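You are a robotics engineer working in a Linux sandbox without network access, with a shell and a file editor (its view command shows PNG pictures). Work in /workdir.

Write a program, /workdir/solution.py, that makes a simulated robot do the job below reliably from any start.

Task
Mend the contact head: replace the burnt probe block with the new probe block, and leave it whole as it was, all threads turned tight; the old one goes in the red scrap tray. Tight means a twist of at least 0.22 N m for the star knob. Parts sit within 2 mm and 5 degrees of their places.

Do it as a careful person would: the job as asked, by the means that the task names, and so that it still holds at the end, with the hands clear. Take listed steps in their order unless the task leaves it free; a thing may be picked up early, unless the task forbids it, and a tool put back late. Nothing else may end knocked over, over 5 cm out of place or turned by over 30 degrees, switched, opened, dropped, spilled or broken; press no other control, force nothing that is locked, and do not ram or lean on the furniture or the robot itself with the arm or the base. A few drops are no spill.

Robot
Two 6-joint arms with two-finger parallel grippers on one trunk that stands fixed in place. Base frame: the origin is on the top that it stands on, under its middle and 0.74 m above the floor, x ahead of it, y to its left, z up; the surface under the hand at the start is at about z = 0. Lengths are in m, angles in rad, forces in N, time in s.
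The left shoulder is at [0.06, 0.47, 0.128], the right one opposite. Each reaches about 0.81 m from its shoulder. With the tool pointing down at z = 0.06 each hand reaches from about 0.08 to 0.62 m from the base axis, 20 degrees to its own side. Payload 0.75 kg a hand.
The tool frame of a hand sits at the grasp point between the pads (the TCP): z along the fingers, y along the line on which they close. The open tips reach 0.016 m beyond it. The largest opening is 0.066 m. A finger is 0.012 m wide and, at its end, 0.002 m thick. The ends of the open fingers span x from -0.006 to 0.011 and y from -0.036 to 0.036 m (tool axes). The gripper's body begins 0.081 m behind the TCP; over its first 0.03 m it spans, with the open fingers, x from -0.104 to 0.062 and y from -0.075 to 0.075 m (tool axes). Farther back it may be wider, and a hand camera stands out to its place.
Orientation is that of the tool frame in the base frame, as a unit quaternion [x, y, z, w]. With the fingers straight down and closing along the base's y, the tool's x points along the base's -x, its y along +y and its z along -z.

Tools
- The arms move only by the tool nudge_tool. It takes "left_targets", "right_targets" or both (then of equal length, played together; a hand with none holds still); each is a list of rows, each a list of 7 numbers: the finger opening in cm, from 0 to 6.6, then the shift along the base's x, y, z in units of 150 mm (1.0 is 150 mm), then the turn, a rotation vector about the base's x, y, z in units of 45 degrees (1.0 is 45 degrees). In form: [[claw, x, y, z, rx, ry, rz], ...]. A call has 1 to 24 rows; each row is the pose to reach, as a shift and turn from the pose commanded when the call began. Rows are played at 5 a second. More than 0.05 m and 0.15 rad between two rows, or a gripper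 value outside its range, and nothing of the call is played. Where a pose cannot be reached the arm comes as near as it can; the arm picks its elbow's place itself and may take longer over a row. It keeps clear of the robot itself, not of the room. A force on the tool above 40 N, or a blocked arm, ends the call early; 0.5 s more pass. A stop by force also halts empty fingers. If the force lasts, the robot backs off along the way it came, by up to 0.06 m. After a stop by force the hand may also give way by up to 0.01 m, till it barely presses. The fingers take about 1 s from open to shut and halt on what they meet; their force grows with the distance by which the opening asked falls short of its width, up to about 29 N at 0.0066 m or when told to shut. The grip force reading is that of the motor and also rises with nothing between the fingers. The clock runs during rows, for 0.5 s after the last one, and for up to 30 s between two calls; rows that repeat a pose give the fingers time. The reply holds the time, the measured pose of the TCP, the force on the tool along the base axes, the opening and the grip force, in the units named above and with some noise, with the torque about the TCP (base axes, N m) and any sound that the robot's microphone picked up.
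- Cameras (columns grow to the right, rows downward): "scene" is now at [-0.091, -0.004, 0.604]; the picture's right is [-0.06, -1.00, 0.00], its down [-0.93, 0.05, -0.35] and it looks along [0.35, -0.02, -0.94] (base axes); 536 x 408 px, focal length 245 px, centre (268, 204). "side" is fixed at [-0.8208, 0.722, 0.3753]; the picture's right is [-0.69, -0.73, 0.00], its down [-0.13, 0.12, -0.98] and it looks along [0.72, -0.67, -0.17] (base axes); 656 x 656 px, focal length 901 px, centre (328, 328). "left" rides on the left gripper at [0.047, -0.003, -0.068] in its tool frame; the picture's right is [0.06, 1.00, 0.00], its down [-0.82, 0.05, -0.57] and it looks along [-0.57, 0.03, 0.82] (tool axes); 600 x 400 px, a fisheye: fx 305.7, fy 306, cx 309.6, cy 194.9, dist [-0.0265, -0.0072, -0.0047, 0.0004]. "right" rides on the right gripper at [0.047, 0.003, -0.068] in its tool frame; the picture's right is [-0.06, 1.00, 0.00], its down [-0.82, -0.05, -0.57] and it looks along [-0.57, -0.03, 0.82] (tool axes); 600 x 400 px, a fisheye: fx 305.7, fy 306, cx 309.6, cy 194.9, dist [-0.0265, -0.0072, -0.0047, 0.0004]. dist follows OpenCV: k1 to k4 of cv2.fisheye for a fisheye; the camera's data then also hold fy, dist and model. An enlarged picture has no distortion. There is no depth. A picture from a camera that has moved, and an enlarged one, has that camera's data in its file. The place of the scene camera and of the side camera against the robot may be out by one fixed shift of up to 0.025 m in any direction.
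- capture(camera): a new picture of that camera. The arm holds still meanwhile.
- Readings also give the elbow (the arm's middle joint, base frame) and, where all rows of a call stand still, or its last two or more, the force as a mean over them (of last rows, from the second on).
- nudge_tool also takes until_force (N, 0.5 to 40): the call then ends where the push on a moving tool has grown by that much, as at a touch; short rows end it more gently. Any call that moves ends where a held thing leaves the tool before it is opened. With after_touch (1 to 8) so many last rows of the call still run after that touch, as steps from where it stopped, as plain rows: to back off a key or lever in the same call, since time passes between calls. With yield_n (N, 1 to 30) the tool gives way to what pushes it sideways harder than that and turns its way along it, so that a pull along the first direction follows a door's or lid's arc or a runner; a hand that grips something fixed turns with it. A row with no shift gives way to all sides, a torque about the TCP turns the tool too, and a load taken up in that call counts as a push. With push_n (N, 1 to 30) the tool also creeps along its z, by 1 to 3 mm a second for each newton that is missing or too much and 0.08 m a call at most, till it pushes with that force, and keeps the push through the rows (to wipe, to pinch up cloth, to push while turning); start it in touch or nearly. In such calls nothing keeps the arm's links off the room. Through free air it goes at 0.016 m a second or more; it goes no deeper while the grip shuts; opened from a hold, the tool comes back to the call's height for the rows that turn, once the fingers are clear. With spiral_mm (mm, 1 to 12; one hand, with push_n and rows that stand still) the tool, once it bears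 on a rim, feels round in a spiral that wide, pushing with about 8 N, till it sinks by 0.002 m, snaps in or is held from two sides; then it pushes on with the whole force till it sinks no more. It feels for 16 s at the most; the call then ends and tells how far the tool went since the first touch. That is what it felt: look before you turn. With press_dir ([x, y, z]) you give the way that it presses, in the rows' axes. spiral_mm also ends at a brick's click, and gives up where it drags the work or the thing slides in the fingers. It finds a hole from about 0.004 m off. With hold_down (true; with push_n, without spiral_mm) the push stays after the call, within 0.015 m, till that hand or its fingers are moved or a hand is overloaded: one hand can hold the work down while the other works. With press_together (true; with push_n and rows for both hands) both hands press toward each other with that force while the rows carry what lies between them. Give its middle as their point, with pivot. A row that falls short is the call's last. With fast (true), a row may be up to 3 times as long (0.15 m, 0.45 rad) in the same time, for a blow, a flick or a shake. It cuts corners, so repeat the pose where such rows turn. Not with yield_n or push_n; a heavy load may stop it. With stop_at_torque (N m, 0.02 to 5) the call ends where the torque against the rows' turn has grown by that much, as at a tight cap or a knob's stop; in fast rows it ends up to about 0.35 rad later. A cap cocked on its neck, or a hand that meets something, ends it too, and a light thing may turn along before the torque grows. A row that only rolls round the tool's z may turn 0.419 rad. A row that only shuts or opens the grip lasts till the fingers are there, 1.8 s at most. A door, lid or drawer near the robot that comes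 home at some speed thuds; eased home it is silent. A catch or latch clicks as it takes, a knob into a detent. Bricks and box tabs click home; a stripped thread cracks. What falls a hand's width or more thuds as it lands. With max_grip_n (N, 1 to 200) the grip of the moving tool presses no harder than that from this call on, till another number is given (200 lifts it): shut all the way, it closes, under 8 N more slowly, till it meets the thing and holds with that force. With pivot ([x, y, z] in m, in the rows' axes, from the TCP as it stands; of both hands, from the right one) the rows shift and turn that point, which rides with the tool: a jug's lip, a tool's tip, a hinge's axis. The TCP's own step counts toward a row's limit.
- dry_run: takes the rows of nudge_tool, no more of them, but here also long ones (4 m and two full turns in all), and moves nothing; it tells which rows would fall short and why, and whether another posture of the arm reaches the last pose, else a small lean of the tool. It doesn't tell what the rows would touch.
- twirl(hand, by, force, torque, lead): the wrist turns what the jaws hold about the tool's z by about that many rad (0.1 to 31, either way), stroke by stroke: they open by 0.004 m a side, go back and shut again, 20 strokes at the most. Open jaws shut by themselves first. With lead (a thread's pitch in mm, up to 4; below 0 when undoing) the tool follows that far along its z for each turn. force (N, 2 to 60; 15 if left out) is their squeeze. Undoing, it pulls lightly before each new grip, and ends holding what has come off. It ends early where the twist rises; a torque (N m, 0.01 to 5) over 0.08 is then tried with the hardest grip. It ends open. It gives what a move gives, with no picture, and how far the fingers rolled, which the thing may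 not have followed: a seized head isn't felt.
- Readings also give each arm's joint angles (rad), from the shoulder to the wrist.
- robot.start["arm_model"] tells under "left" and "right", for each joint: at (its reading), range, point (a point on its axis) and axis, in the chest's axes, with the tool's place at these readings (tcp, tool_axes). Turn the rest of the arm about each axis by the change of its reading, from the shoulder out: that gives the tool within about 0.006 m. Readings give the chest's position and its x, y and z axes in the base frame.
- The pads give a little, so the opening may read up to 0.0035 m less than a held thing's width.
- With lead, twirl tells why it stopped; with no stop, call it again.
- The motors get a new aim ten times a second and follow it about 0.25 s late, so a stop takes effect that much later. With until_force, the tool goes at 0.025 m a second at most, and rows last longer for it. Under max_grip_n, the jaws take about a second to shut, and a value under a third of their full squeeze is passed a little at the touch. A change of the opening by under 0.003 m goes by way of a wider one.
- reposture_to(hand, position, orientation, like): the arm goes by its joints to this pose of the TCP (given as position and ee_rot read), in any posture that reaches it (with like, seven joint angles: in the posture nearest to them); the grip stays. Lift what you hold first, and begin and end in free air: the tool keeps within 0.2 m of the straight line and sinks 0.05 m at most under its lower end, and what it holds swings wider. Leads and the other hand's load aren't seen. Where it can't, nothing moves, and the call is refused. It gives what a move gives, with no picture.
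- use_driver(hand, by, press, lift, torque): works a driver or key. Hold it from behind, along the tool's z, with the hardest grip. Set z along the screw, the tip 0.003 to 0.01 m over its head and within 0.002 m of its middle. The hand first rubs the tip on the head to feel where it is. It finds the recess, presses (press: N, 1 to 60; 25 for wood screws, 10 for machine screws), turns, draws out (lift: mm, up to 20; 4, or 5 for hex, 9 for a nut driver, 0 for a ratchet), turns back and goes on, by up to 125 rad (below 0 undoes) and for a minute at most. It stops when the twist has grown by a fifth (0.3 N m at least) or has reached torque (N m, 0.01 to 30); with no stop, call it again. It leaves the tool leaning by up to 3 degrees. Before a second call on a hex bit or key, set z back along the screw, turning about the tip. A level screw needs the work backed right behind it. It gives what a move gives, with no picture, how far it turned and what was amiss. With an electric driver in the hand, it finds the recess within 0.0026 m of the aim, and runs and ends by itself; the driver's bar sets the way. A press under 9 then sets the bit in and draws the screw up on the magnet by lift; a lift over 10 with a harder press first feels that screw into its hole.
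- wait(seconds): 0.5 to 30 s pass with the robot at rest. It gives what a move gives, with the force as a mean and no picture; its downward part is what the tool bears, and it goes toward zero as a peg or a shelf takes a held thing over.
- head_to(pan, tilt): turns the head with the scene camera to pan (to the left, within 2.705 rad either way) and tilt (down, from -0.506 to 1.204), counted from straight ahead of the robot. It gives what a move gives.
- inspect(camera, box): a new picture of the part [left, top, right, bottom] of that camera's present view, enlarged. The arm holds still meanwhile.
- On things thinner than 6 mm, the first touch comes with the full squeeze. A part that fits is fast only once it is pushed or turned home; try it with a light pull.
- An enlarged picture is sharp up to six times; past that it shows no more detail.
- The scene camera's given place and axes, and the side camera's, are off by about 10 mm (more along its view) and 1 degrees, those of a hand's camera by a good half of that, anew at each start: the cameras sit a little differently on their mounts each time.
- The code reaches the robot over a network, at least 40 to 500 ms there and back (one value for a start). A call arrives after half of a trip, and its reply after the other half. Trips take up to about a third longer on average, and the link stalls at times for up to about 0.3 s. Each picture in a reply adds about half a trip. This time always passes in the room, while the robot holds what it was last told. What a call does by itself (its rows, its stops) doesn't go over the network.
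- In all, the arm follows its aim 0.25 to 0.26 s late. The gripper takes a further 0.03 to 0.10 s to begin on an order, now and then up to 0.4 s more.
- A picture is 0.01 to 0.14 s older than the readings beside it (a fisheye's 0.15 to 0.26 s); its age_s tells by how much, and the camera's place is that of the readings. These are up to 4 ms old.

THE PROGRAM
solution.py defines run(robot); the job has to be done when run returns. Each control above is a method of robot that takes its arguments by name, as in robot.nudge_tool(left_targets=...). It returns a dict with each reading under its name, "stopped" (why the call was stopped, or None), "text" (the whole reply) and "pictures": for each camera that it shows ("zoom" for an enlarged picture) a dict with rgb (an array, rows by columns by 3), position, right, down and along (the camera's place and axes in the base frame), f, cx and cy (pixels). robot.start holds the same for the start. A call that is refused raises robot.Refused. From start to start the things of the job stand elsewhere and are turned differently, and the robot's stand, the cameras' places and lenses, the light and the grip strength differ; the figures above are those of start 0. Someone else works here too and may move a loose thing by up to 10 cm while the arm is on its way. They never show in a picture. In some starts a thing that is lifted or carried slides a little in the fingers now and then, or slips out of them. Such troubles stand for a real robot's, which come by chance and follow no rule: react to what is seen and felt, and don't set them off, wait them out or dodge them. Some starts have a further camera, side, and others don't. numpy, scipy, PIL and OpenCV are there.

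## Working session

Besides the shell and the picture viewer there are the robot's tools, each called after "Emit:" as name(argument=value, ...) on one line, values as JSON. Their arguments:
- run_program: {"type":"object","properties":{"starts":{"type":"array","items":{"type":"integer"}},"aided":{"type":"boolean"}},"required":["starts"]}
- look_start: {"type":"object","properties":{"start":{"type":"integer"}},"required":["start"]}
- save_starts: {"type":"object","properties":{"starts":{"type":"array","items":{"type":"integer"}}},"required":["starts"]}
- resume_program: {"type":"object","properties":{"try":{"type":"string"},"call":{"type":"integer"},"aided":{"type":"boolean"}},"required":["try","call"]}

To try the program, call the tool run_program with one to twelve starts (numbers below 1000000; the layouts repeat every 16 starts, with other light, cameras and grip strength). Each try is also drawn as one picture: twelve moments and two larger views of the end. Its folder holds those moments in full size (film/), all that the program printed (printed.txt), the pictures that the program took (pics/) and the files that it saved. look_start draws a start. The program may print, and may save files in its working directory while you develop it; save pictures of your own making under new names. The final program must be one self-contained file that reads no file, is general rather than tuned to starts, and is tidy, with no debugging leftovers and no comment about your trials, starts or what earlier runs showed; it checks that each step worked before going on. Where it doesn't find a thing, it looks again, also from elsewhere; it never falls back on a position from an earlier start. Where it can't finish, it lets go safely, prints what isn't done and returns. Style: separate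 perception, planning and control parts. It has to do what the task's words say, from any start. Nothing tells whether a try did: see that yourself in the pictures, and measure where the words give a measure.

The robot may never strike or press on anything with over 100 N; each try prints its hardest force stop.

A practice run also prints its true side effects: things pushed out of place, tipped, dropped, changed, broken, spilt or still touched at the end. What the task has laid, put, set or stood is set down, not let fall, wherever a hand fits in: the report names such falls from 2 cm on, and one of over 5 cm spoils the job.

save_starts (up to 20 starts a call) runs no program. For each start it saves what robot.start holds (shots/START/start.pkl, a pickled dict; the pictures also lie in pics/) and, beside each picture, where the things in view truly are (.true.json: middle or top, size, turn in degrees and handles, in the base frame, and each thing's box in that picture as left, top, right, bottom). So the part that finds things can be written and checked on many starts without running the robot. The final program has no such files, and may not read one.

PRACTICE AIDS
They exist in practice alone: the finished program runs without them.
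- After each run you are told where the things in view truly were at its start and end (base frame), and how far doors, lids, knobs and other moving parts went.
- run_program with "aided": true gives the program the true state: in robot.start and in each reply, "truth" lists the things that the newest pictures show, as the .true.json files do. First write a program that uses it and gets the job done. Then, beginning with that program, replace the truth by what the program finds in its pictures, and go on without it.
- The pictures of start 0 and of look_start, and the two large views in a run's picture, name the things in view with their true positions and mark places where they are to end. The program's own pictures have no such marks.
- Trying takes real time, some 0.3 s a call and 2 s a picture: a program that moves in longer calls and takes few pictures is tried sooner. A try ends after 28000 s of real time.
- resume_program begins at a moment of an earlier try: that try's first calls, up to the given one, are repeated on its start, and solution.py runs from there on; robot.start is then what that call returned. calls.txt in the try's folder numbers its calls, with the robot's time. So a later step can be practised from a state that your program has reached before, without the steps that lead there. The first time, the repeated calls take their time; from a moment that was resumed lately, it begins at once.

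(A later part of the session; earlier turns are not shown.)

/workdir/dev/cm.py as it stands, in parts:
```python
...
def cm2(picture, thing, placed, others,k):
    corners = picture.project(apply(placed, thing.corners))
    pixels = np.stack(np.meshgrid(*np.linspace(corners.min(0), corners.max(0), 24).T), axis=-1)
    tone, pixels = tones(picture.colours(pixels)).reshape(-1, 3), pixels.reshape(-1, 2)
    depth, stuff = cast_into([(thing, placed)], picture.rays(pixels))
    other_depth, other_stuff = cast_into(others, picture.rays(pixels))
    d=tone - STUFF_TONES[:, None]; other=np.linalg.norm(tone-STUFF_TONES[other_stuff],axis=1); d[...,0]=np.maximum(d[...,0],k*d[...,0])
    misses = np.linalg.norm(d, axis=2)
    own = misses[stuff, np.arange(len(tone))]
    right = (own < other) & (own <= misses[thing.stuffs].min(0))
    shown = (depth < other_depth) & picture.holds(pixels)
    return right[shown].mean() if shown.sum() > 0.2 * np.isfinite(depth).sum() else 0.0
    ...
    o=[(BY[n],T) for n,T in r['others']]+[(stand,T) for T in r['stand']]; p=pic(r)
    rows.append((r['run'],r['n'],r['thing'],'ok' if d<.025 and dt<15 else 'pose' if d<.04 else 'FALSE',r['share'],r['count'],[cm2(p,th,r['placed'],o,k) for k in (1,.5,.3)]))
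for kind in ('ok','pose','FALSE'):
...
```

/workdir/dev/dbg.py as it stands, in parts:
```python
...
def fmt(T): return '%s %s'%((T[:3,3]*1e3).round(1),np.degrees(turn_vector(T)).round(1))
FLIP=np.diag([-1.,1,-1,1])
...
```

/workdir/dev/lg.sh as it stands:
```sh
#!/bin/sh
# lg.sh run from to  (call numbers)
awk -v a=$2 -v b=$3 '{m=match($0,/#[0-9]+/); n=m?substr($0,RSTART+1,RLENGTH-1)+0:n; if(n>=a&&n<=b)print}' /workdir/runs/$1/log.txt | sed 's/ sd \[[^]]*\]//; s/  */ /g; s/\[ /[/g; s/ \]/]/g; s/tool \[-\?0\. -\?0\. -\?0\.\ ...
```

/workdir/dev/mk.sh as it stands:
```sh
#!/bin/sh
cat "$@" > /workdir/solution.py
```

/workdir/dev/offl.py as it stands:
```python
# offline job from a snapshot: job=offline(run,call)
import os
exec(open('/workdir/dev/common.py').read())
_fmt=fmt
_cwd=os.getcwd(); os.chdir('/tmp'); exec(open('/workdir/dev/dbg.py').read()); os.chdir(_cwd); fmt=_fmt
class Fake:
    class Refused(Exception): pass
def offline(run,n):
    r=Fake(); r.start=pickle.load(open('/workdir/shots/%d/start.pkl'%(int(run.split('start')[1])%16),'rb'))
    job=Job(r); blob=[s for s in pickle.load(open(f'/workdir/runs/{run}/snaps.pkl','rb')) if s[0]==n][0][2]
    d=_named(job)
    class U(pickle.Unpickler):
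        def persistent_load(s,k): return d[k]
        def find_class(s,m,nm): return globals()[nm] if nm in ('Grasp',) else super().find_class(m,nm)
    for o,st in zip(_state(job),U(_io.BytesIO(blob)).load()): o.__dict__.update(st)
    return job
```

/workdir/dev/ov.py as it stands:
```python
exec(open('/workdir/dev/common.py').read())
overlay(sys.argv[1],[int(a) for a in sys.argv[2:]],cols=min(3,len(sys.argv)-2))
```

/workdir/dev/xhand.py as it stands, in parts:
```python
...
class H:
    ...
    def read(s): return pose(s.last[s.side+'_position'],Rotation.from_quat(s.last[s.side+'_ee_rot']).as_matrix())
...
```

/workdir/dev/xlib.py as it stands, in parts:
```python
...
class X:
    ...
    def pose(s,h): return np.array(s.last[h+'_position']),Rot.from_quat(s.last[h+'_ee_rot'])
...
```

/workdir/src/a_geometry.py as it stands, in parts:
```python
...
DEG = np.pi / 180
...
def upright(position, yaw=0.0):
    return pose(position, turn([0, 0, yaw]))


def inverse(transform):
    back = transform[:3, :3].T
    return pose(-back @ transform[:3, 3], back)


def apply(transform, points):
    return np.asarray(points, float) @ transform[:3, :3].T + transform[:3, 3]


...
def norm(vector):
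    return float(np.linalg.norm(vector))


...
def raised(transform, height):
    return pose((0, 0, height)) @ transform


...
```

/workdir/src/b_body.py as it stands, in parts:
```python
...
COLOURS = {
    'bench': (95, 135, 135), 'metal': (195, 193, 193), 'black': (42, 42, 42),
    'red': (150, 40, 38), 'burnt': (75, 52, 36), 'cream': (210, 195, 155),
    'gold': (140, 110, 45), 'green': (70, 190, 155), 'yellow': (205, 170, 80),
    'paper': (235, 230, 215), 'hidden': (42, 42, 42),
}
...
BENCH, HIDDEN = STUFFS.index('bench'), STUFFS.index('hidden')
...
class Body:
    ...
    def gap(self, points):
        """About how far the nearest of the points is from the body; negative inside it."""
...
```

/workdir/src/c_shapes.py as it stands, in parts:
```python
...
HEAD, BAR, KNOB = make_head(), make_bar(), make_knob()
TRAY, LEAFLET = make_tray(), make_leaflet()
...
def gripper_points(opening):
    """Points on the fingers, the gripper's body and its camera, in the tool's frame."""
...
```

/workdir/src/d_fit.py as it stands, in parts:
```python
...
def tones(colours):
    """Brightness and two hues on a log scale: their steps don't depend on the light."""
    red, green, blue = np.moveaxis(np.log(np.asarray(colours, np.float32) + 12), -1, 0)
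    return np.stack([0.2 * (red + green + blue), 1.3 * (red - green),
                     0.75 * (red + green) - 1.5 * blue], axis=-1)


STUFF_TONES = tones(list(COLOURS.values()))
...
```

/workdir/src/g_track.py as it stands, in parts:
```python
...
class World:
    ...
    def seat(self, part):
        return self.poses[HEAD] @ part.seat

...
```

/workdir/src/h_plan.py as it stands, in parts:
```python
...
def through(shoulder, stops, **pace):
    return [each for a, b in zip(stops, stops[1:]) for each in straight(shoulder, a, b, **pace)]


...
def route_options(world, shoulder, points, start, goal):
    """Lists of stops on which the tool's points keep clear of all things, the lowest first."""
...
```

View /workdir/runs/029_start47/film.png

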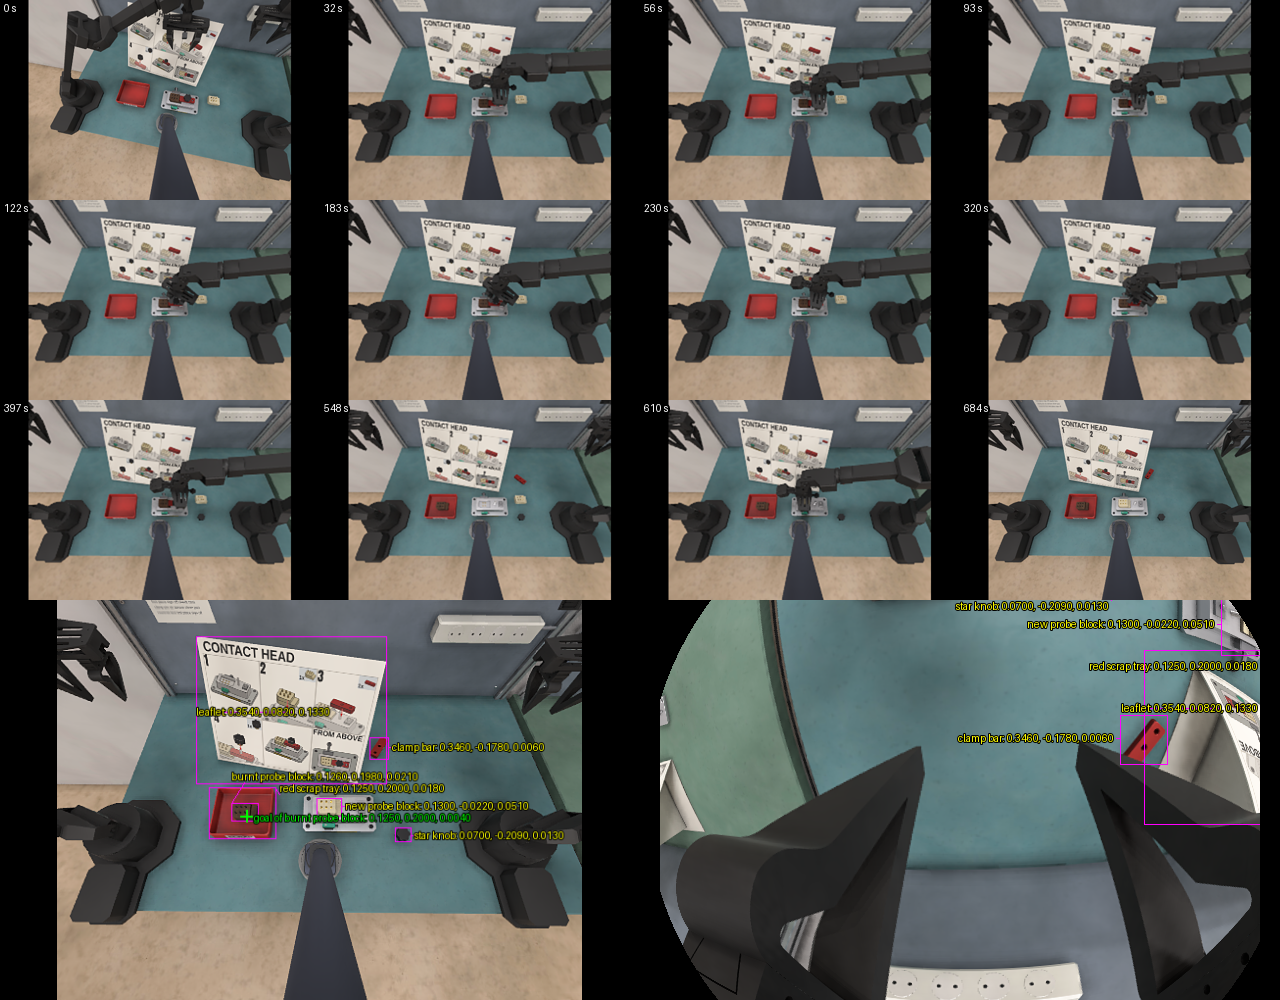

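```bash
cd /workdir; grep "travel\|>> \|TROUBLE\|STOP\|recognise\|TEXT" runs/029_start47/log.txt | sed 's/  */ /g; s/\[ /[/g; s/ \]/]/g; s/| load \[[^]]*\] \[[^]]*\]//' | awk '{m=match($0,/#[0-9]+/); n=substr($0,RSTART+1,RLENGTH-1)+0; if(n<20||n>=160&&n<=480)print}' | grep -v "reach_round\|release\|set_down" | cut -c1-150; ls runs/029_start47 runs/029_start47/film
```

```text
#0 >> get_ready t=0 real=0
 #6 recognise leaflet 0.99 179 mid [374. 63. 164.] y-9 t1 true [365. 68. 133.] y-8 t0
 #7 recognise contact head 0.95 622 mid [150. -52. 64.] y0 t0 true None
 #9 recognise scrap tray 1.00 207 mid [134. 201. 10.] y0 t0 true [125. 200. 18.] y0 t0
 #11 recognise new probe block 0.99 331 mid [176. -228. 11.] y1 t0 true [171. -224. 17.] y2 t0
#11 >> get_bearings t=10 real=29
#15 travel [16.5 -25.1 170.3] [-0.3 -0. 90.8] F[-0.6 -2.9 -0.7] w66.1 g0
#17 >> take_off star knob t=27 real=39
#17 >> undo t=27 real=39
#166 >> stand_aside t=275 real=300
#169 TROUBLE the star knob slipped out of the fingers
#170 >> take_off star knob t=282 real=306
#170 >> search star knob t=282 real=306
#172 travel [113.5 -326.8 280.5] [-0.5 -0.8 0.9] F[-1.3 1. -2.6] w20.1 g0 true [130. -74. 80.] y-131 t0
 #174 recognise star knob 0.37 31 mid [110. -617. 13.] y17 t0 true [130. -74. 80.] y-131 t0
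 #175 recognise star knob 0.96 109 mid [127. -70. 78.] y-12 t0 true [130. -74. 80.] y-131 t0
#175 >> search_for star knob t=286 real=324
#179 travel [2.5 -45.3 175.7] [1. 0.6 89.7] F[-0.6 -1.4 -0.6] w65.8 g0 true [130. -74. 80.] y-131 t0
 #180 recognise star knob 0.90 94 mid [126. -69. 79.] y-13 t0 true [130. -74. 80.] y-131 t0
#180 >> undo t=302 real=339
#183 travel [1. -3.9 127.4] [-0.7 0.1 77.5] F[0. -3.2 -0.9] w48.2 g0 true [130. -74. 80.] y-131 t0
#209 >> pick star knob t=348 real=381
#213 travel [-1.1 3.7 137.] [-0.1 0.1 77.4] F[0.6 0.3 -2.3] w55.1 g0 true [130. -74. 80.] y107 t0
#230 >> stand_aside t=367 real=409
#235 travel [-60. -133. 69.2] [0.5 -0.7 90.9] F[-0.2 0. 1.1] w30.4 g33  true [70. -211. 55.] y121 t1
#252 >> take_off clamp bar t=391 real=440
#252 >> pick clamp bar t=391 real=440
#256 travel [-1.6 -0.5 107.3] [0.4 -0.4 89.8] F[-0.5 -0.9 1.] w49.5 g0 true [130. -77. 54.] y0 t0
#276 >> stand_aside t=415 real=473
#282 travel [181.8 -163.1 58.8] [0.3 0.1 45.2] F[0.1 -0.1 -0.4] w25.5 g34  true [305. -239. 50.] y-45 t1
#299 >> scrap_burnt_block t=442 real=514
#303 travel [115.1 -329.5 279.] [-0.1 0.1 -0.5] F[1.6 0.5 1.7] w47.6 g0 true [306. -239. 6.] y-45 t0
#303 >> get_bearings t=450 real=521
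#307 travel [14.4 71.9 169.] [0. -0.1 -90.1] F[-0.3 3.2 -1.4] w66.3 g0 true [306. -239. 6.] y-45 t0
#309 >> pick burnt probe block t=457 real=534
#313 travel [2.3 51.9 114.2] [0.1 0.3 -90.1] F[0. 3.3 0.2] w66.3 g0 true [130. -22. 51.] y0 t0
#332 >> put_in_tray t=480 real=560
#338 travel [-0.8 274.9 76.3] [0.3 0.2 -90.6] F[-0.6 0.3 -0.4] w39.2 g33  true [129. 203. 67.] y0 t1
#362 >> put_on new probe block t=511 real=590
#365 travel [113.1 467.4 283.6] [-0.5 -0.3 0.5] F[1.2 -0.4 1.3] w61.3 g0 true [171. -224. 17.] y2 t0
#365 >> pick new probe block t=517 real=593
#369 travel [42. -148. 81.9] [1.6 -0.5 91.8] F[-0.1 0.4 0.9] w64.3 g0 true [171. -224. 17.] y2 t0
#386 >> insert t=538 real=616
 #388 STOP nudge_tool stopped in row 1 (right hand): the held thing left the tool; the commanded pose is now the measured one
#388 TROUBLE the new probe block slipped out of the fingers
#391 >> put_on new probe block t=544 real=619
#391 >> search new probe block t=544 real=619
#393 travel [114. -323.8 282.1] [0.6 -0. 0.9] F[-1.2 0.1 -1.6] w19.8 g0 true [169. -220. 17.] y2 t0
 #395 recognise new probe block 1.00 331 mid [167. -218. 11.] y1 t0 true [169. -220. 17.] y2 t0
#395 >> search_for new probe block t=548 real=627
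#400 travel [14.3 -177. 140.1] [-0. -0.2 45.3] F[0.2 0.1 1.2] w65.7 g0 true [169. -220. 17.] y2 t0
 #401 recognise new probe block 0.97 307 mid [168. -216. 16.] y1 t1 true [169. -220. 17.] y2 t0
#401 >> pick new probe block t=558 real=639
#405 travel [40.1 -142.5 79.] [0.3 0.1 92.3] F[-1.4 -1.6 -0.4] w65.7 g0 true [169. -220. 17.] y2 t0
#422 >> insert t=583 real=665
#425 travel [4.6 58.1 120.5] [0.1 -0.9 90.2] F[-0.1 -3.9 -1.8] w39.3 g33  true [135. -19. 108.] y0 t1
#450 >> put_on clamp bar t=614 real=706
#450 >> pick clamp bar t=614 real=706
#457 travel [180.9 -163.7 63.4] [0.4 -1. 45.2] F[-0.1 -0.5 1.7] w50.3 g0 true [306. -239. 6.] y-45 t0
#474 >> insert t=640 real=735
 #478 TEXT ['heard: thud']
#478 TROUBLE the clamp bar slipped out of the fingers
#479 >> put_on clamp bar t=651 real=744
#479 >> search clamp bar t=651 real=744
runs/029_start47:
calls.txt
film
film.png
fits.pkl
log.txt
pics
printed.txt
snaps.pkl
solution.py

runs/029_start47/film:
00_0s.png
01_32s.png
02_56s.png
03_93s.png
04_122s.png
05_183s.png
06_230s.png
07_320s.png
08_397s.png
09_548s.png
10_610s.png
11_684s.png
```

```bash
cd /workdir; dev/lg.sh 029_start47 466 478 | cut -c1-150; grep -n "^47[4-9]\|^ *47[4-9]" runs/029_start47/calls.txt | cut -c1-200; dev/mk.sh src/*.py; cat > /tmp/t.py <<'E'
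exec(open('/workdir/dev/offl.py').read())
job=offline('029_start47',450); w=job.world; h=job.right; sh=h.shoulder
print('head',fmt(w.poses[HEAD]),'leaf',fmt(w.poses[LEAFLET]),'mid',apply(w.poses[LEAFLET],[.0675,0,.1325]))
P=w.poses.pop(BAR); hold=inverse(BAR.usual_grasp); start=raised(P@BAR.usual_grasp,.02); goal=w.seat(BAR)@pose((0,0,.048))@BAR.usual_grasp
pts=np.vstack([gripper_points(.025),apply(hold,BAR.surface)])
T=upright(w.poses[HEAD][:3,3]-[.13,-.074,0])@upright((.365,.068,0),-8*DEG)@pose((-.0675,0,0))
for stops in islice(route_options(w,sh,pts,start,goal),3):
    print([fmt(s@FLIP) for s in stops])
    way=through(sh,[start]+stops,pace=.01)
    for L in (w.poses[LEAFLET],T):
        g=[LEAFLET.gap(apply(inverse(L)@e,pts)) for e in way]; k=int(np.argmin(g)); q=pts[np.argmin([LEAFLET.gap(apply(inverse(L)@way[k],[p])) for p in pts])]
        print('  gap %.1f at'%(g[k]*1e3),fmt(way[k]@FLIP),q)
E
python3 /tmp/t.py
```

```text
#468 shut_on [180.9 -163.2 16.7] [0. 0.3 45.2] F[-0.7 0.8 0.3] w25.5 g33 true [306. -238. 6.] y-45 t0
#473 draw_up=1 [181.7 -163.2 36.1] [0.1 0.4 45.2] F[-0.4 0.3 -2.7] w25.5 g33 | load [182.6 -162.2 -28.6] [0. 0.3 -44.8] true [306. -238. 25.] y-45 t0
 #474 load True 0.95 190 change [0. 0.5 -0.3] [0.4 -0.1 0.]
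#474 >> insert t=640 real=735
#477 DROP clamp bar at [37.3 -31.7 217.2] [0.3 -0.1 -9.]
 #478 TEXT ['heard: thud']
#478 TROUBLE the clamp bar slipped out of the fingers
474:474 640.6 s inspect
475:475 641.2 s dry_run
476:476 643.6 s nudge_tool
477:477 644.7 s nudge_tool
478:478 649.7 s nudge_tool
479:479 651.0 s nudge_tool
head [126.3 -69.7   0. ] [-0.   -0.   -0.34] leaf [267.5  85.3   7.3] [-0.56  1.85 -9.51] mid [0.3384 0.075  0.1376]
['[ 307.4 -233.   234. ] [ 0.    0.   44.98]', '[126.3 -69.7 234. ] [ 0.   -0.   89.66]', '[126.3 -69.7 114. ] [ 0.   -0.   89.66]']
  gap 0.7 at [ 307.4 -233.   155.6] [ 0.    0.   44.98] [-0.104  0.035 -0.081]
  gap -0.6 at [ 307.4 -233.    96.8] [ 0.    0.   44.98] [-0.104  0.035 -0.081]
['[ 307.4 -233.   234. ] [ 0.    0.   44.98]', '[ 266.9 -151.3  234. ] [ 0.   -0.   89.66]', '[126.3 -69.7 234. ] [ 0.   -0.   89.66]', '[126.3 -69.7 114. ] [ 0.   -0.   89.66]']
  gap 0.7 at [ 307.4 -233.   155.6] [ 0.    0.   44.98] [-0.104  0.035 -0.081]
  gap -0.6 at [ 307.4 -233.    96.8] [ 0.    0.   44.98] [-0.104  0.035 -0.081]
['[ 307.4 -233.   234. ] [ 0.    0.   44.98]', '[ 266.9 -151.3  234. ] [ 0.    0.   44.98]', '[126.3 -69.7 234. ] [ 0.   -0.   89.66]', '[126.3 -69.7 114. ] [ 0.   -0.   89.66]']
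  gap 0.7 at [ 307.4 -233.   155.6] [ 0.    0.   44.98] [-0.104  0.035 -0.081]
  gap -0.6 at [ 307.4 -233.    96.8] [ 0.    0.   44.98] [-0.104  0.035 -0.081]
```

```bash
cd /workdir; grep -B4 "TROUBLE the \(clamp bar\|new probe block\) is not\|TROUBLE the fingers" runs/029_start49/log.txt | grep -v "match\|sight head"| sed 's/  */ /g; s/\[ /[/g; s/ \]/]/g' | cut -c1-170; echo; grep -c ">> stand_aside" runs/029_start49/log.txt; grep "shut_on" runs/029_start49/log.txt | grep -v "w30\.\|w29\." | sed 's/F\[.*true//' | cut -c1-100; echo; grep -B7 "TROUBLE the right arm" runs/029_start41/log.txt | sed 's/  */ /g; s/\[ /[/g; s/ \]/]/g' | cut -c1-170
```

```text
 #337 sight new False 0.27 89 tool [0. 0. 0.] [0. 0. 0.] at [11.7 -262.3 0.] [-0. -0. -131.3] true [99. -292. 17.] y-117 t0
 #338 sight new False 0.28 82 tool [0. 0. 0.] [0. 0. 0.] at [11.7 -262.3 0.] [-0. -0. -131.3] true [99. -292. 17.] y-117 t0
 #338 recognise new probe block 0.92 274 mid [98. -291. 15.] y-117 t1 true [99. -292. 17.] y-117 t0
#338 TROUBLE the new probe block is not where it was
--
 #517 recognise clamp bar 0.81 82 mid [248. -222. 36.] y179 t88 true [248. -220. 37.] y-178 t90
 #517 recognise clamp bar 0.81 83 mid [248. -222. 36.] y1 t91 true [248. -220. 37.] y-178 t90
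#517 TROUBLE the clamp bar is not where it was
--
 #839 recognise clamp bar 0.83 92 mid [250. -221. 37.] y179 t89 true [251. -217. 37.] y0 t90
 #839 recognise clamp bar 0.83 92 mid [250. -221. 37.] y179 t89 true [251. -217. 37.] y0 t90
#839 TROUBLE the clamp bar is not where it was
--
 #1012 recognise clamp bar 0.86 69 mid [251. -217. 36.] y179 t89 true [251. -217. 37.] y0 t90
 #1012 recognise clamp bar 0.86 69 mid [251. -217. 36.] y179 t89 true [251. -217. 37.] y0 t90
#1012 TROUBLE the clamp bar is not where it was
--
#1275 >> reach_round clamp bar t=2044 real=2158
 #1278 sight bar True 0.89 177 tool [0.3 -1. 0.1] [0.4 0.1 0.1] at [124. -147.7 21.3] [168.8 58.3 0.2] true [250. -219. 6.] y-142 t180
#1284 advance=1 [132.5 -158.3 26.6] [16.8 34.4 -50.2] F[-0.5 -11.2 16.9] w48.8 g0 true [250. -219. 6.] y-142 t180
 #1286 sight bar True 0.95 189 tool [0.1 0.4 -0.3] [-0.3 -0.1 0.] at [123.8 -148.3 22.3] [169.9 58.6 -0.3] true [250. -219. 6.] y-142 t180
#1286 TROUBLE the fingers did not get round the clamp bar
--
#1295 >> reach_round clamp bar t=2067 real=2181
 #1298 sight bar True 0.94 189 tool [0.1 -0.4 -0.4] [0.1 0. 0.] at [124.4 -148.2 22.] [169.4 58.2 0.1] true [250. -219. 6.] y-142 t180
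#1304 advance=1 [131.8 -157.7 26.4] [16.2 33.1 -50.2] F[1.7 -17.4 29.2] w48.7 g0 true [250. -219. 6.] y-142 t180
 #1306 sight bar True 0.95 189 tool [0.2 0.1 -0.1] [-0.1 -0. 0.] at [123.8 -148.2 22.6] [170.1 58.7 -0.1] true [250. -219. 6.] y-142 t180
#1306 TROUBLE the fingers did not get round the clamp bar

12
#138 shut_on [ 1.1 -0.2 93.4] [  0.1  -0.2 -47.1]  [130. -74.  80.] y-144 t0
#215 shut_on [-0.6  0.6 64.7] [-0.3  0.1 89.8]  [129. -77.  54.] y0 t0
#261 shut_on [ 0.2 49.5 60.8] [  0.    0.1 -89.6]  [130. -22.  51.] y0 t0
#306 shut_on [  -5.5 -265.8   18. ] [-8.7 22.9 40.7]  [ 115. -343.   17.] y-137 t0
#355 shut_on [ -23.4 -222.5   27.5] [ -0.1  -0.2 -26.8]  [  99. -293.   17.] y-117 t0
#428 shut_on [ 116.3 -122.5   18.1] [  0.1   0.2 -41.2]  [ 241. -196.    6.] y-131 t180
#479 shut_on [ 129.5 -156.2   16.2] [ 17.6  34.5 -53. ]  [ 250. -222.    6.] y35 t180
#700 shut_on [ 119.4 -153.6   47.1] [ 27.2 -25.9  88.1]  [ 247. -221.   37.] y-158 t90
#754 shut_on [ 119.4 -148.6   16.8] [  0.5  -0.  136.3]  [ 249. -223.    6.] y45 t180
#803 shut_on [ 129.5 -157.    15.7] [ 13.5  35.8 -37.8]  [ 249. -223.    6.] y49 t179
#1196 shut_on [ 122.6 -149.7   47. ] [ 27.  -26.2  87.3]  [ 250. -217.   38.] y-44 t90
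#1242 shut_on [ 119.  -147.1   28.1] [ -0.3   0.4 135.3]  [ 249. -222.    6.] y45 t180
#1327 shut_on [ 139.3 -168.6   30.5] [ 38.2 -18.4 123.2]  [ 250. -219.    6.] y-142 t180
#1372 shut_on [  88.  -191.7   57.9] [ -0.3 -35.4   1.3]  [ 221. -264.   37.] y-15 t90
#1413 shut_on [  65.9 -223.9   17.1] [-0.2  0.3 45. ]  [ 192. -298.    6.] y-45 t0
#1684 shut_on [ 0.2  0.6 87.8] [-0.4  0.5 92.5]  [130. -74.  73.] y131 t0

#291 >> pick new probe block t=382 real=463
#296 travel [-123.4 -15.6 84.2] [22.7 -1.3 174.3] F[-0.9 -3.5 0.] w65.9 g0 true [39. -87. 17.] y-94 t0
 #297 sight new True 0.89 312 tool [-0.6 -0.6 0.4] [-0.5 -1.1 0.] at [-140.9 -13.2 0.] [0. 0. -94.1] true [39. -87. 17.] y-94 t0
#298 >> reach_round new probe block t=392 real=477
 #301 sight new True 0.84 291 tool [0.3 0.1 0.7] [0.1 0.1 0.] at [-141.6 -13.5 0.] [0. 0. -94.3] true [39. -87. 17.] y-94 t0
#306 advance=0 [-126.5 -14.1 21.8] [17.8 -1. 174.7] F[-0.3 0.1 2.] w65.9 g0 true [39. -87. 17.] y-94 t0
 #307 sight new True 0.88 269 tool [0.1 -0.1 -0.2] [-0.1 -0. 0.] at [-141.9 -13. 0.] [0. 0. -94.3] true [39. -87. 17.] y-94 t0
#309 TROUBLE the right arm was stopped: a pose was out of its reach
--
#311 >> pick new probe block t=402 real=490
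#316 travel [-123.7 -14.6 82.] [18.6 0.2 174.9] F[0.1 -0.7 -1.] w65.9 g0 true [39. -87. 17.] y-94 t0
 #317 sight new True 0.91 318 tool [-0.4 0.1 -0.7] [0. -0.1 -0.] at [-140.6 -13.2 0.] [0. 0. -94.2] true [39. -87. 17.] y-94 t0
#318 >> reach_round new probe block t=407 real=498
 #321 sight new True 0.86 304 tool [0.2 0.1 2.2] [0.3 0.1 -0.] at [-141.2 -14. 0.] [0. 0. -94.3] true [39. -87. 17.] y-94 t0
#327 advance=0 [-128. -15.2 21.] [18.6 -0.6 174.9] F[0.6 -0.1 0.6] w65.9 g0 true [39. -87. 17.] y-94 t0
 #328 sight new True 0.87 259 tool [0.2 -0.2 -1.6] [-0.1 -0. -0.] at [-142.3 -12.9 0.] [0. 0. -94.3] true [39. -87. 17.] y-94 t0
#330 TROUBLE the right arm was stopped: a pose was out of its reach
```

```bash
cd /workdir; dev/lg.sh 029_start49 498 530 | grep -v "match" | cut -c1-190; dev/lg.sh 029_start49 531 700 | grep "travel\|>>\|recog" | cut -c1-110 | awk 'NR<12 || NR%6==0'; python3 dev/ov.py 029_start49 509 516 517
```

```text
#498 advance=0 [123.1 -155.6 55.3] [42.1 -41.1 83.9] F[0.7 0. -0.4] w25.2 g28 | load [122.9 -153. -6.7] [-90. -0.6 1.] true [249. -220. 44.] y-44 t90
#502 advance=1 [121.8 -156.5 48.4] [42.4 -41.5 83.6] F[-2.3 -2.5 7.1] w25.2 g28 | load [121.6 -153.8 -13.6] [-89.6 -0.4 0.9] true [248. -221. 37.] y-22 t89
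#502 >> release t=773 real=837
#508 withdraw [123.5 -182.2 69.7] [42.5 -41.6 83.9] F[2.2 0.7 -1.2] w47.3 g0 true [248. -220. 37.] y-178 t90
 #509 sight bar True 0.92 174 tool [-0.5 -0.9 0.1] [0.3 -0.1 0.1] at [122.1 -152.9 34.2] [-90.2 0. 1.1] true [248. -220. 37.] y-178 t90
#509 >> pick clamp bar t=781 real=845
#515 travel [124.6 -111.3 107.6] [-28.3 28. 88.3] F[-1.4 -3.2 -0.6] w50.1 g0 true [248. -220. 37.] y-178 t90
 #516 sight bar False 0.76 91  at [122.1 -152.9 34.2] [-90.2 0. 1.1] true [248. -220. 37.] y-178 t90
 #517 sight bar False 0.74 79  at [122.1 -152.9 34.2] [-90.2 0. 1.1] true [248. -220. 37.] y-178 t90
 #517 recognise clamp bar 0.81 82 mid [248. -222. 36.] y179 t88 true [248. -220. 37.] y-178 t90
 #517 recognise clamp bar 0.81 83 mid [248. -222. 36.] y1 t91 true [248. -220. 37.] y-178 t90
#517 TROUBLE the clamp bar is not where it was
#519 SNAP step 5
#519 >> put_on clamp bar t=809 real=880
#519 >> search clamp bar t=809 real=880
#522 travel [117.3 -324.6 284.5] [0.3 -0.7 0.5] F[1.1 0.7 0.2] w50.1 g0 true [248. -220. 37.] y-178 t90
 #524 recognise clamp bar 0.86 168 mid [248. -224. 33.] y0 t89 true [248. -220. 37.] y-178 t90
#524 >> search_for clamp bar t=816 real=893
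#528 travel [94.2 -179.3 142.1] [0.3 -0.9 45.] F[-0.3 0.6 1.9] w66.1 g0 true [248. -220. 37.] y-178 t90
 #529 recognise clamp bar 0.85 148 mid [250. -221. 36.] y-179 t90 true [248. -220. 37.] y-178 t90
 #529 recognise clamp bar 0.85 148 mid [250. -221. 36.] y-179 t90 true [248. -220. 37.] y-178 t90
#532 travel [92.7 -120.7 134.5] [-1.9 0.2 -43.2] F[-1. -2.5 -1.3] w66.1 g0 true [248. -220. 37.] y-178 t90
 #533 recognise clamp bar 0.86 155 mid [248. -222. 36.] y0 t90 true [248. -220. 37.] y-178 t90
 #533 recognise clamp bar 0.86 155 mid [248. -222. 36.] y0 t90 true [248. -220. 37.] y-178 t90
#536 travel [95.4 -310.9 142.7] [1.2 -1.3 45.8] F[1.4 1.3 0.5] w66.1 g0 true [248. -220. 37.] y-178 t90
 #537 recognise clamp bar 0.98 41 mid [255. -148. 20.] y-94 t12 true [248. -220. 37.] y-178 t90
 #537 recognise clamp bar 0.89 116 mid [254. -215. 35.] y1 t91 true [248. -220. 37.] y-178 t90
#540 travel [-15.9 -193.4 140.2] [0. 0.4 90.6] F[-0.9 -1.9 -0.9] w66.1 g0 true [248. -220. 37.] y-178 t90
 #541 recognise clamp bar 0.85 50 mid [250. -230. 37.] y29 t69 true [248. -220. 37.] y-178 t90
#544 travel [88.7 -36.3 138.1] [-0.7 0.1 47.1] F[-1. -2.6 -0.2] w66.1 g0 true [248. -220. 37.] y-178 t90
#549 travel [-43.4 -319.2 140.2] [0.1 0. 45.9] F[-0.1 1. 0.4] w66.1 g0 true [248. -220. 37.] y-178 t90
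 #550 recognise clamp bar 0.87 77 mid [254. -220. 36.] y4 t91 true [248. -220. 37.] y-178 t90
#554 travel [224. -284.1 138.4] [-0.1 0.2 0.6] F[-2. -0.2 -0.7] w66.1 g0 true [248. -220. 37.] y-178 t90
#589 travel [-127.4 -319. 139.5] [0.3 0.1 135.7] F[-0.3 -1.2 0.5] w66.1 g0 true [248. -220. 37.] y-178 t90
#619 travel [103.1 -678.6 139.2] [-0.2 0.1 -43.3] F[-1.4 1.6 -1.6] w66.1 g0 true [248. -220. 37.] y-178 t90
#647 travel [244.5 -812.8 141.3] [-0.5 -0. -45.3] F[-2.4 4.1 -0.7] w66.1 g0 true [248. -220. 37.] y-178 t90
#677 travel [120.1 32.6 139.4] [-0.4 0. -89.2] F[-1.2 5.4 -1.6] w65.6 g0 true [248. -220. 37.] y-178 t90
#687 >> reach_round clamp bar t=1096 real=1168
```

View /tmp/m.png

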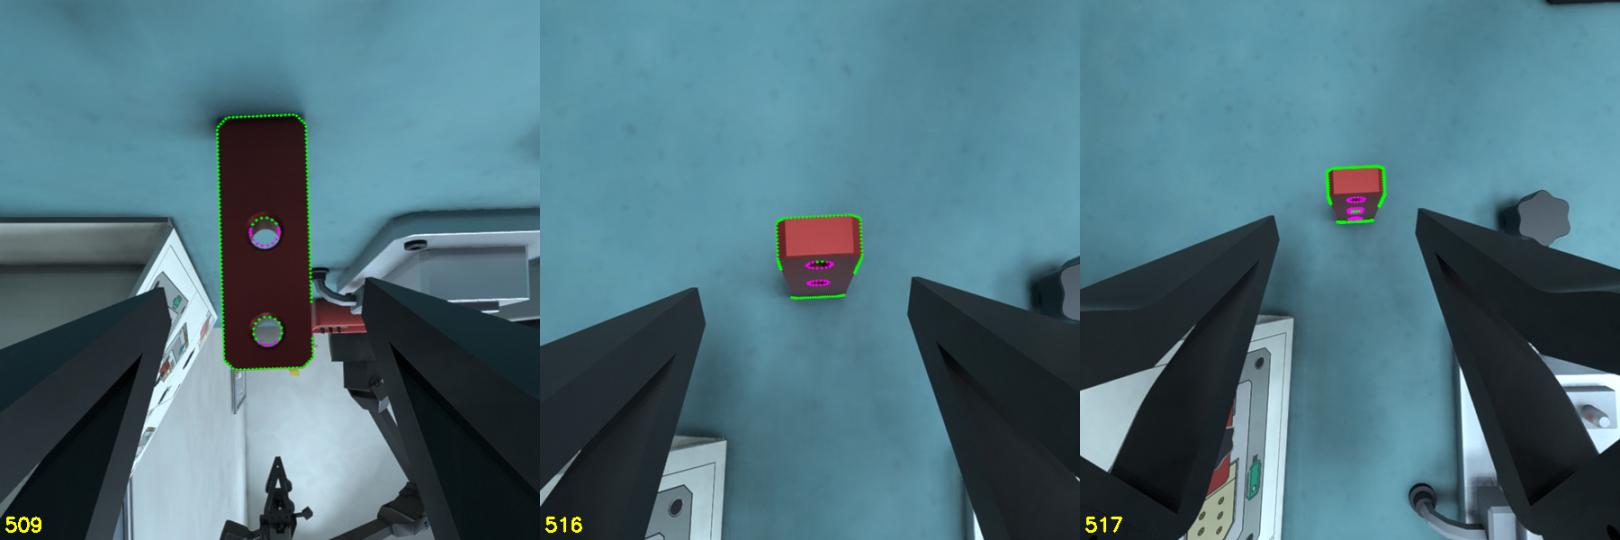

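```bash
cd /workdir; python3 - <<'E'
s=open('dev/cm.py').read()
i=s.index("    d=tone - STUFF_TONES"); j=s.index("    own = misses[stuff")
s=s[:i]+"""    other=np.linalg.norm(tone-STUFF_TONES[other_stuff],axis=1); C=np.array(list(COLOURS.values()),float)
    if k==1:
        d=tone - STUFF_TONES[:, None]; d[...,0]=np.maximum(d[...,0],.5*d[...,0]); misses = np.linalg.norm(d, axis=2)
    else:
        S=np.stack([tones(C*s+(1-s)*.17*C[BENCH]) for s in (1,(1+k)/2.2,k)]); misses=np.linalg.norm(tone-S[:,:,None],axis=3).min(0)
"""+s[j:]
s=s.replace("(1,.5,.3)","(1,.35,.25)")
open('dev/cm.py','w').write(s)
E
python3 dev/cm.py | cut -c1-80 | awk '/^ok|^pose|^FALSE/{c=0;print;next} c++<14'
```

```text
ok 370 [np.int64(335), np.int64(356), np.int64(360)]
   028_start41 227 bar 0.85 171 [0.64 0.92 0.94]
   029_start44 223 bar 0.85 170 [0.59 0.95 0.96]
   029_start44 228 bar 0.83 167 [0.6  0.89 0.92]
   029_start49 517 bar 0.81 82 [0.54 0.61 0.64]
   029_start49 517 bar 0.81 83 [0.54 0.61 0.63]
   029_start49 524 bar 0.86 168 [0.54 0.93 0.94]
   029_start49 529 bar 0.85 148 [0.33 0.53 0.66]
   029_start49 529 bar 0.85 148 [0.33 0.53 0.66]
   029_start49 533 bar 0.86 155 [0.34 0.8  0.9 ]
   029_start49 533 bar 0.86 155 [0.34 0.8  0.9 ]
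   029_start49 537 bar 0.89 116 [0.23 0.86 0.9 ]
   029_start49 550 bar 0.87 77 [0.3  0.86 0.87]
   029_start49 839 bar 0.83 92 [0.52 0.6  0.65]
   029_start49 839 bar 0.83 92 [0.52 0.6  0.65]
pose 24 [np.int64(19), np.int64(19), np.int64(19)]
FALSE 5 [np.int64(0), np.int64(0), np.int64(0)]
   026_start33 355 bar 1.00 48 [0. 0. 0.]
   026_start33 464 bar 1.00 49 [0. 0. 0.]
   026_start33 569 bar 1.00 46 [0. 0. 0.]
   026_start33 680 bar 1.00 46 [0. 0. 0.]
   026_start33 897 bar 1.00 52 [0. 0. 0.]
```

```bash
cd /workdir; python3 - <<'E'
s=open('dev/cm.py').read()
s=s.replace("for s in (1,(1+k)/2.2,k)])","for s in (1,.57,.25)]+[tones(C*.35+k*C[BENCH])])").replace("(1,.35,.25)","(1,.25,.35)")
open('dev/cm.py','w').write(s)
E
python3 dev/cm.py | cut -c1-80 | awk '/^ok|^pose|^FALSE/{c=0;print;next} c++<12'
```

```text
ok 370 [np.int64(335), np.int64(369), np.int64(369)]
   028_start41 227 bar 0.85 171 [0.64 0.95 0.95]
   028_start42 830 knob 0.64 82 [0.95 0.99 0.85]
   029_start44 223 bar 0.85 170 [0.59 0.96 0.96]
   029_start44 228 bar 0.83 167 [0.6  0.92 0.93]
   029_start49 517 bar 0.81 82 [0.54 0.78 0.87]
   029_start49 517 bar 0.81 83 [0.54 0.78 0.86]
   029_start49 524 bar 0.86 168 [0.54 0.95 0.95]
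   029_start49 529 bar 0.85 148 [0.33 0.75 0.8 ]
   029_start49 529 bar 0.85 148 [0.33 0.75 0.8 ]
   029_start49 533 bar 0.86 155 [0.34 0.92 0.94]
   029_start49 533 bar 0.86 155 [0.34 0.92 0.94]
   029_start49 537 bar 0.89 116 [0.23 0.9  0.91]
pose 24 [np.int64(19), np.int64(19), np.int64(19)]
FALSE 5 [np.int64(0), np.int64(0), np.int64(0)]
   026_start33 355 bar 1.00 48 [0. 0. 0.]
   026_start33 464 bar 1.00 49 [0. 0. 0.]
   026_start33 569 bar 1.00 46 [0. 0. 0.]
   026_start33 680 bar 1.00 46 [0. 0. 0.]
   026_start33 897 bar 1.00 52 [0. 0. 0.]
```

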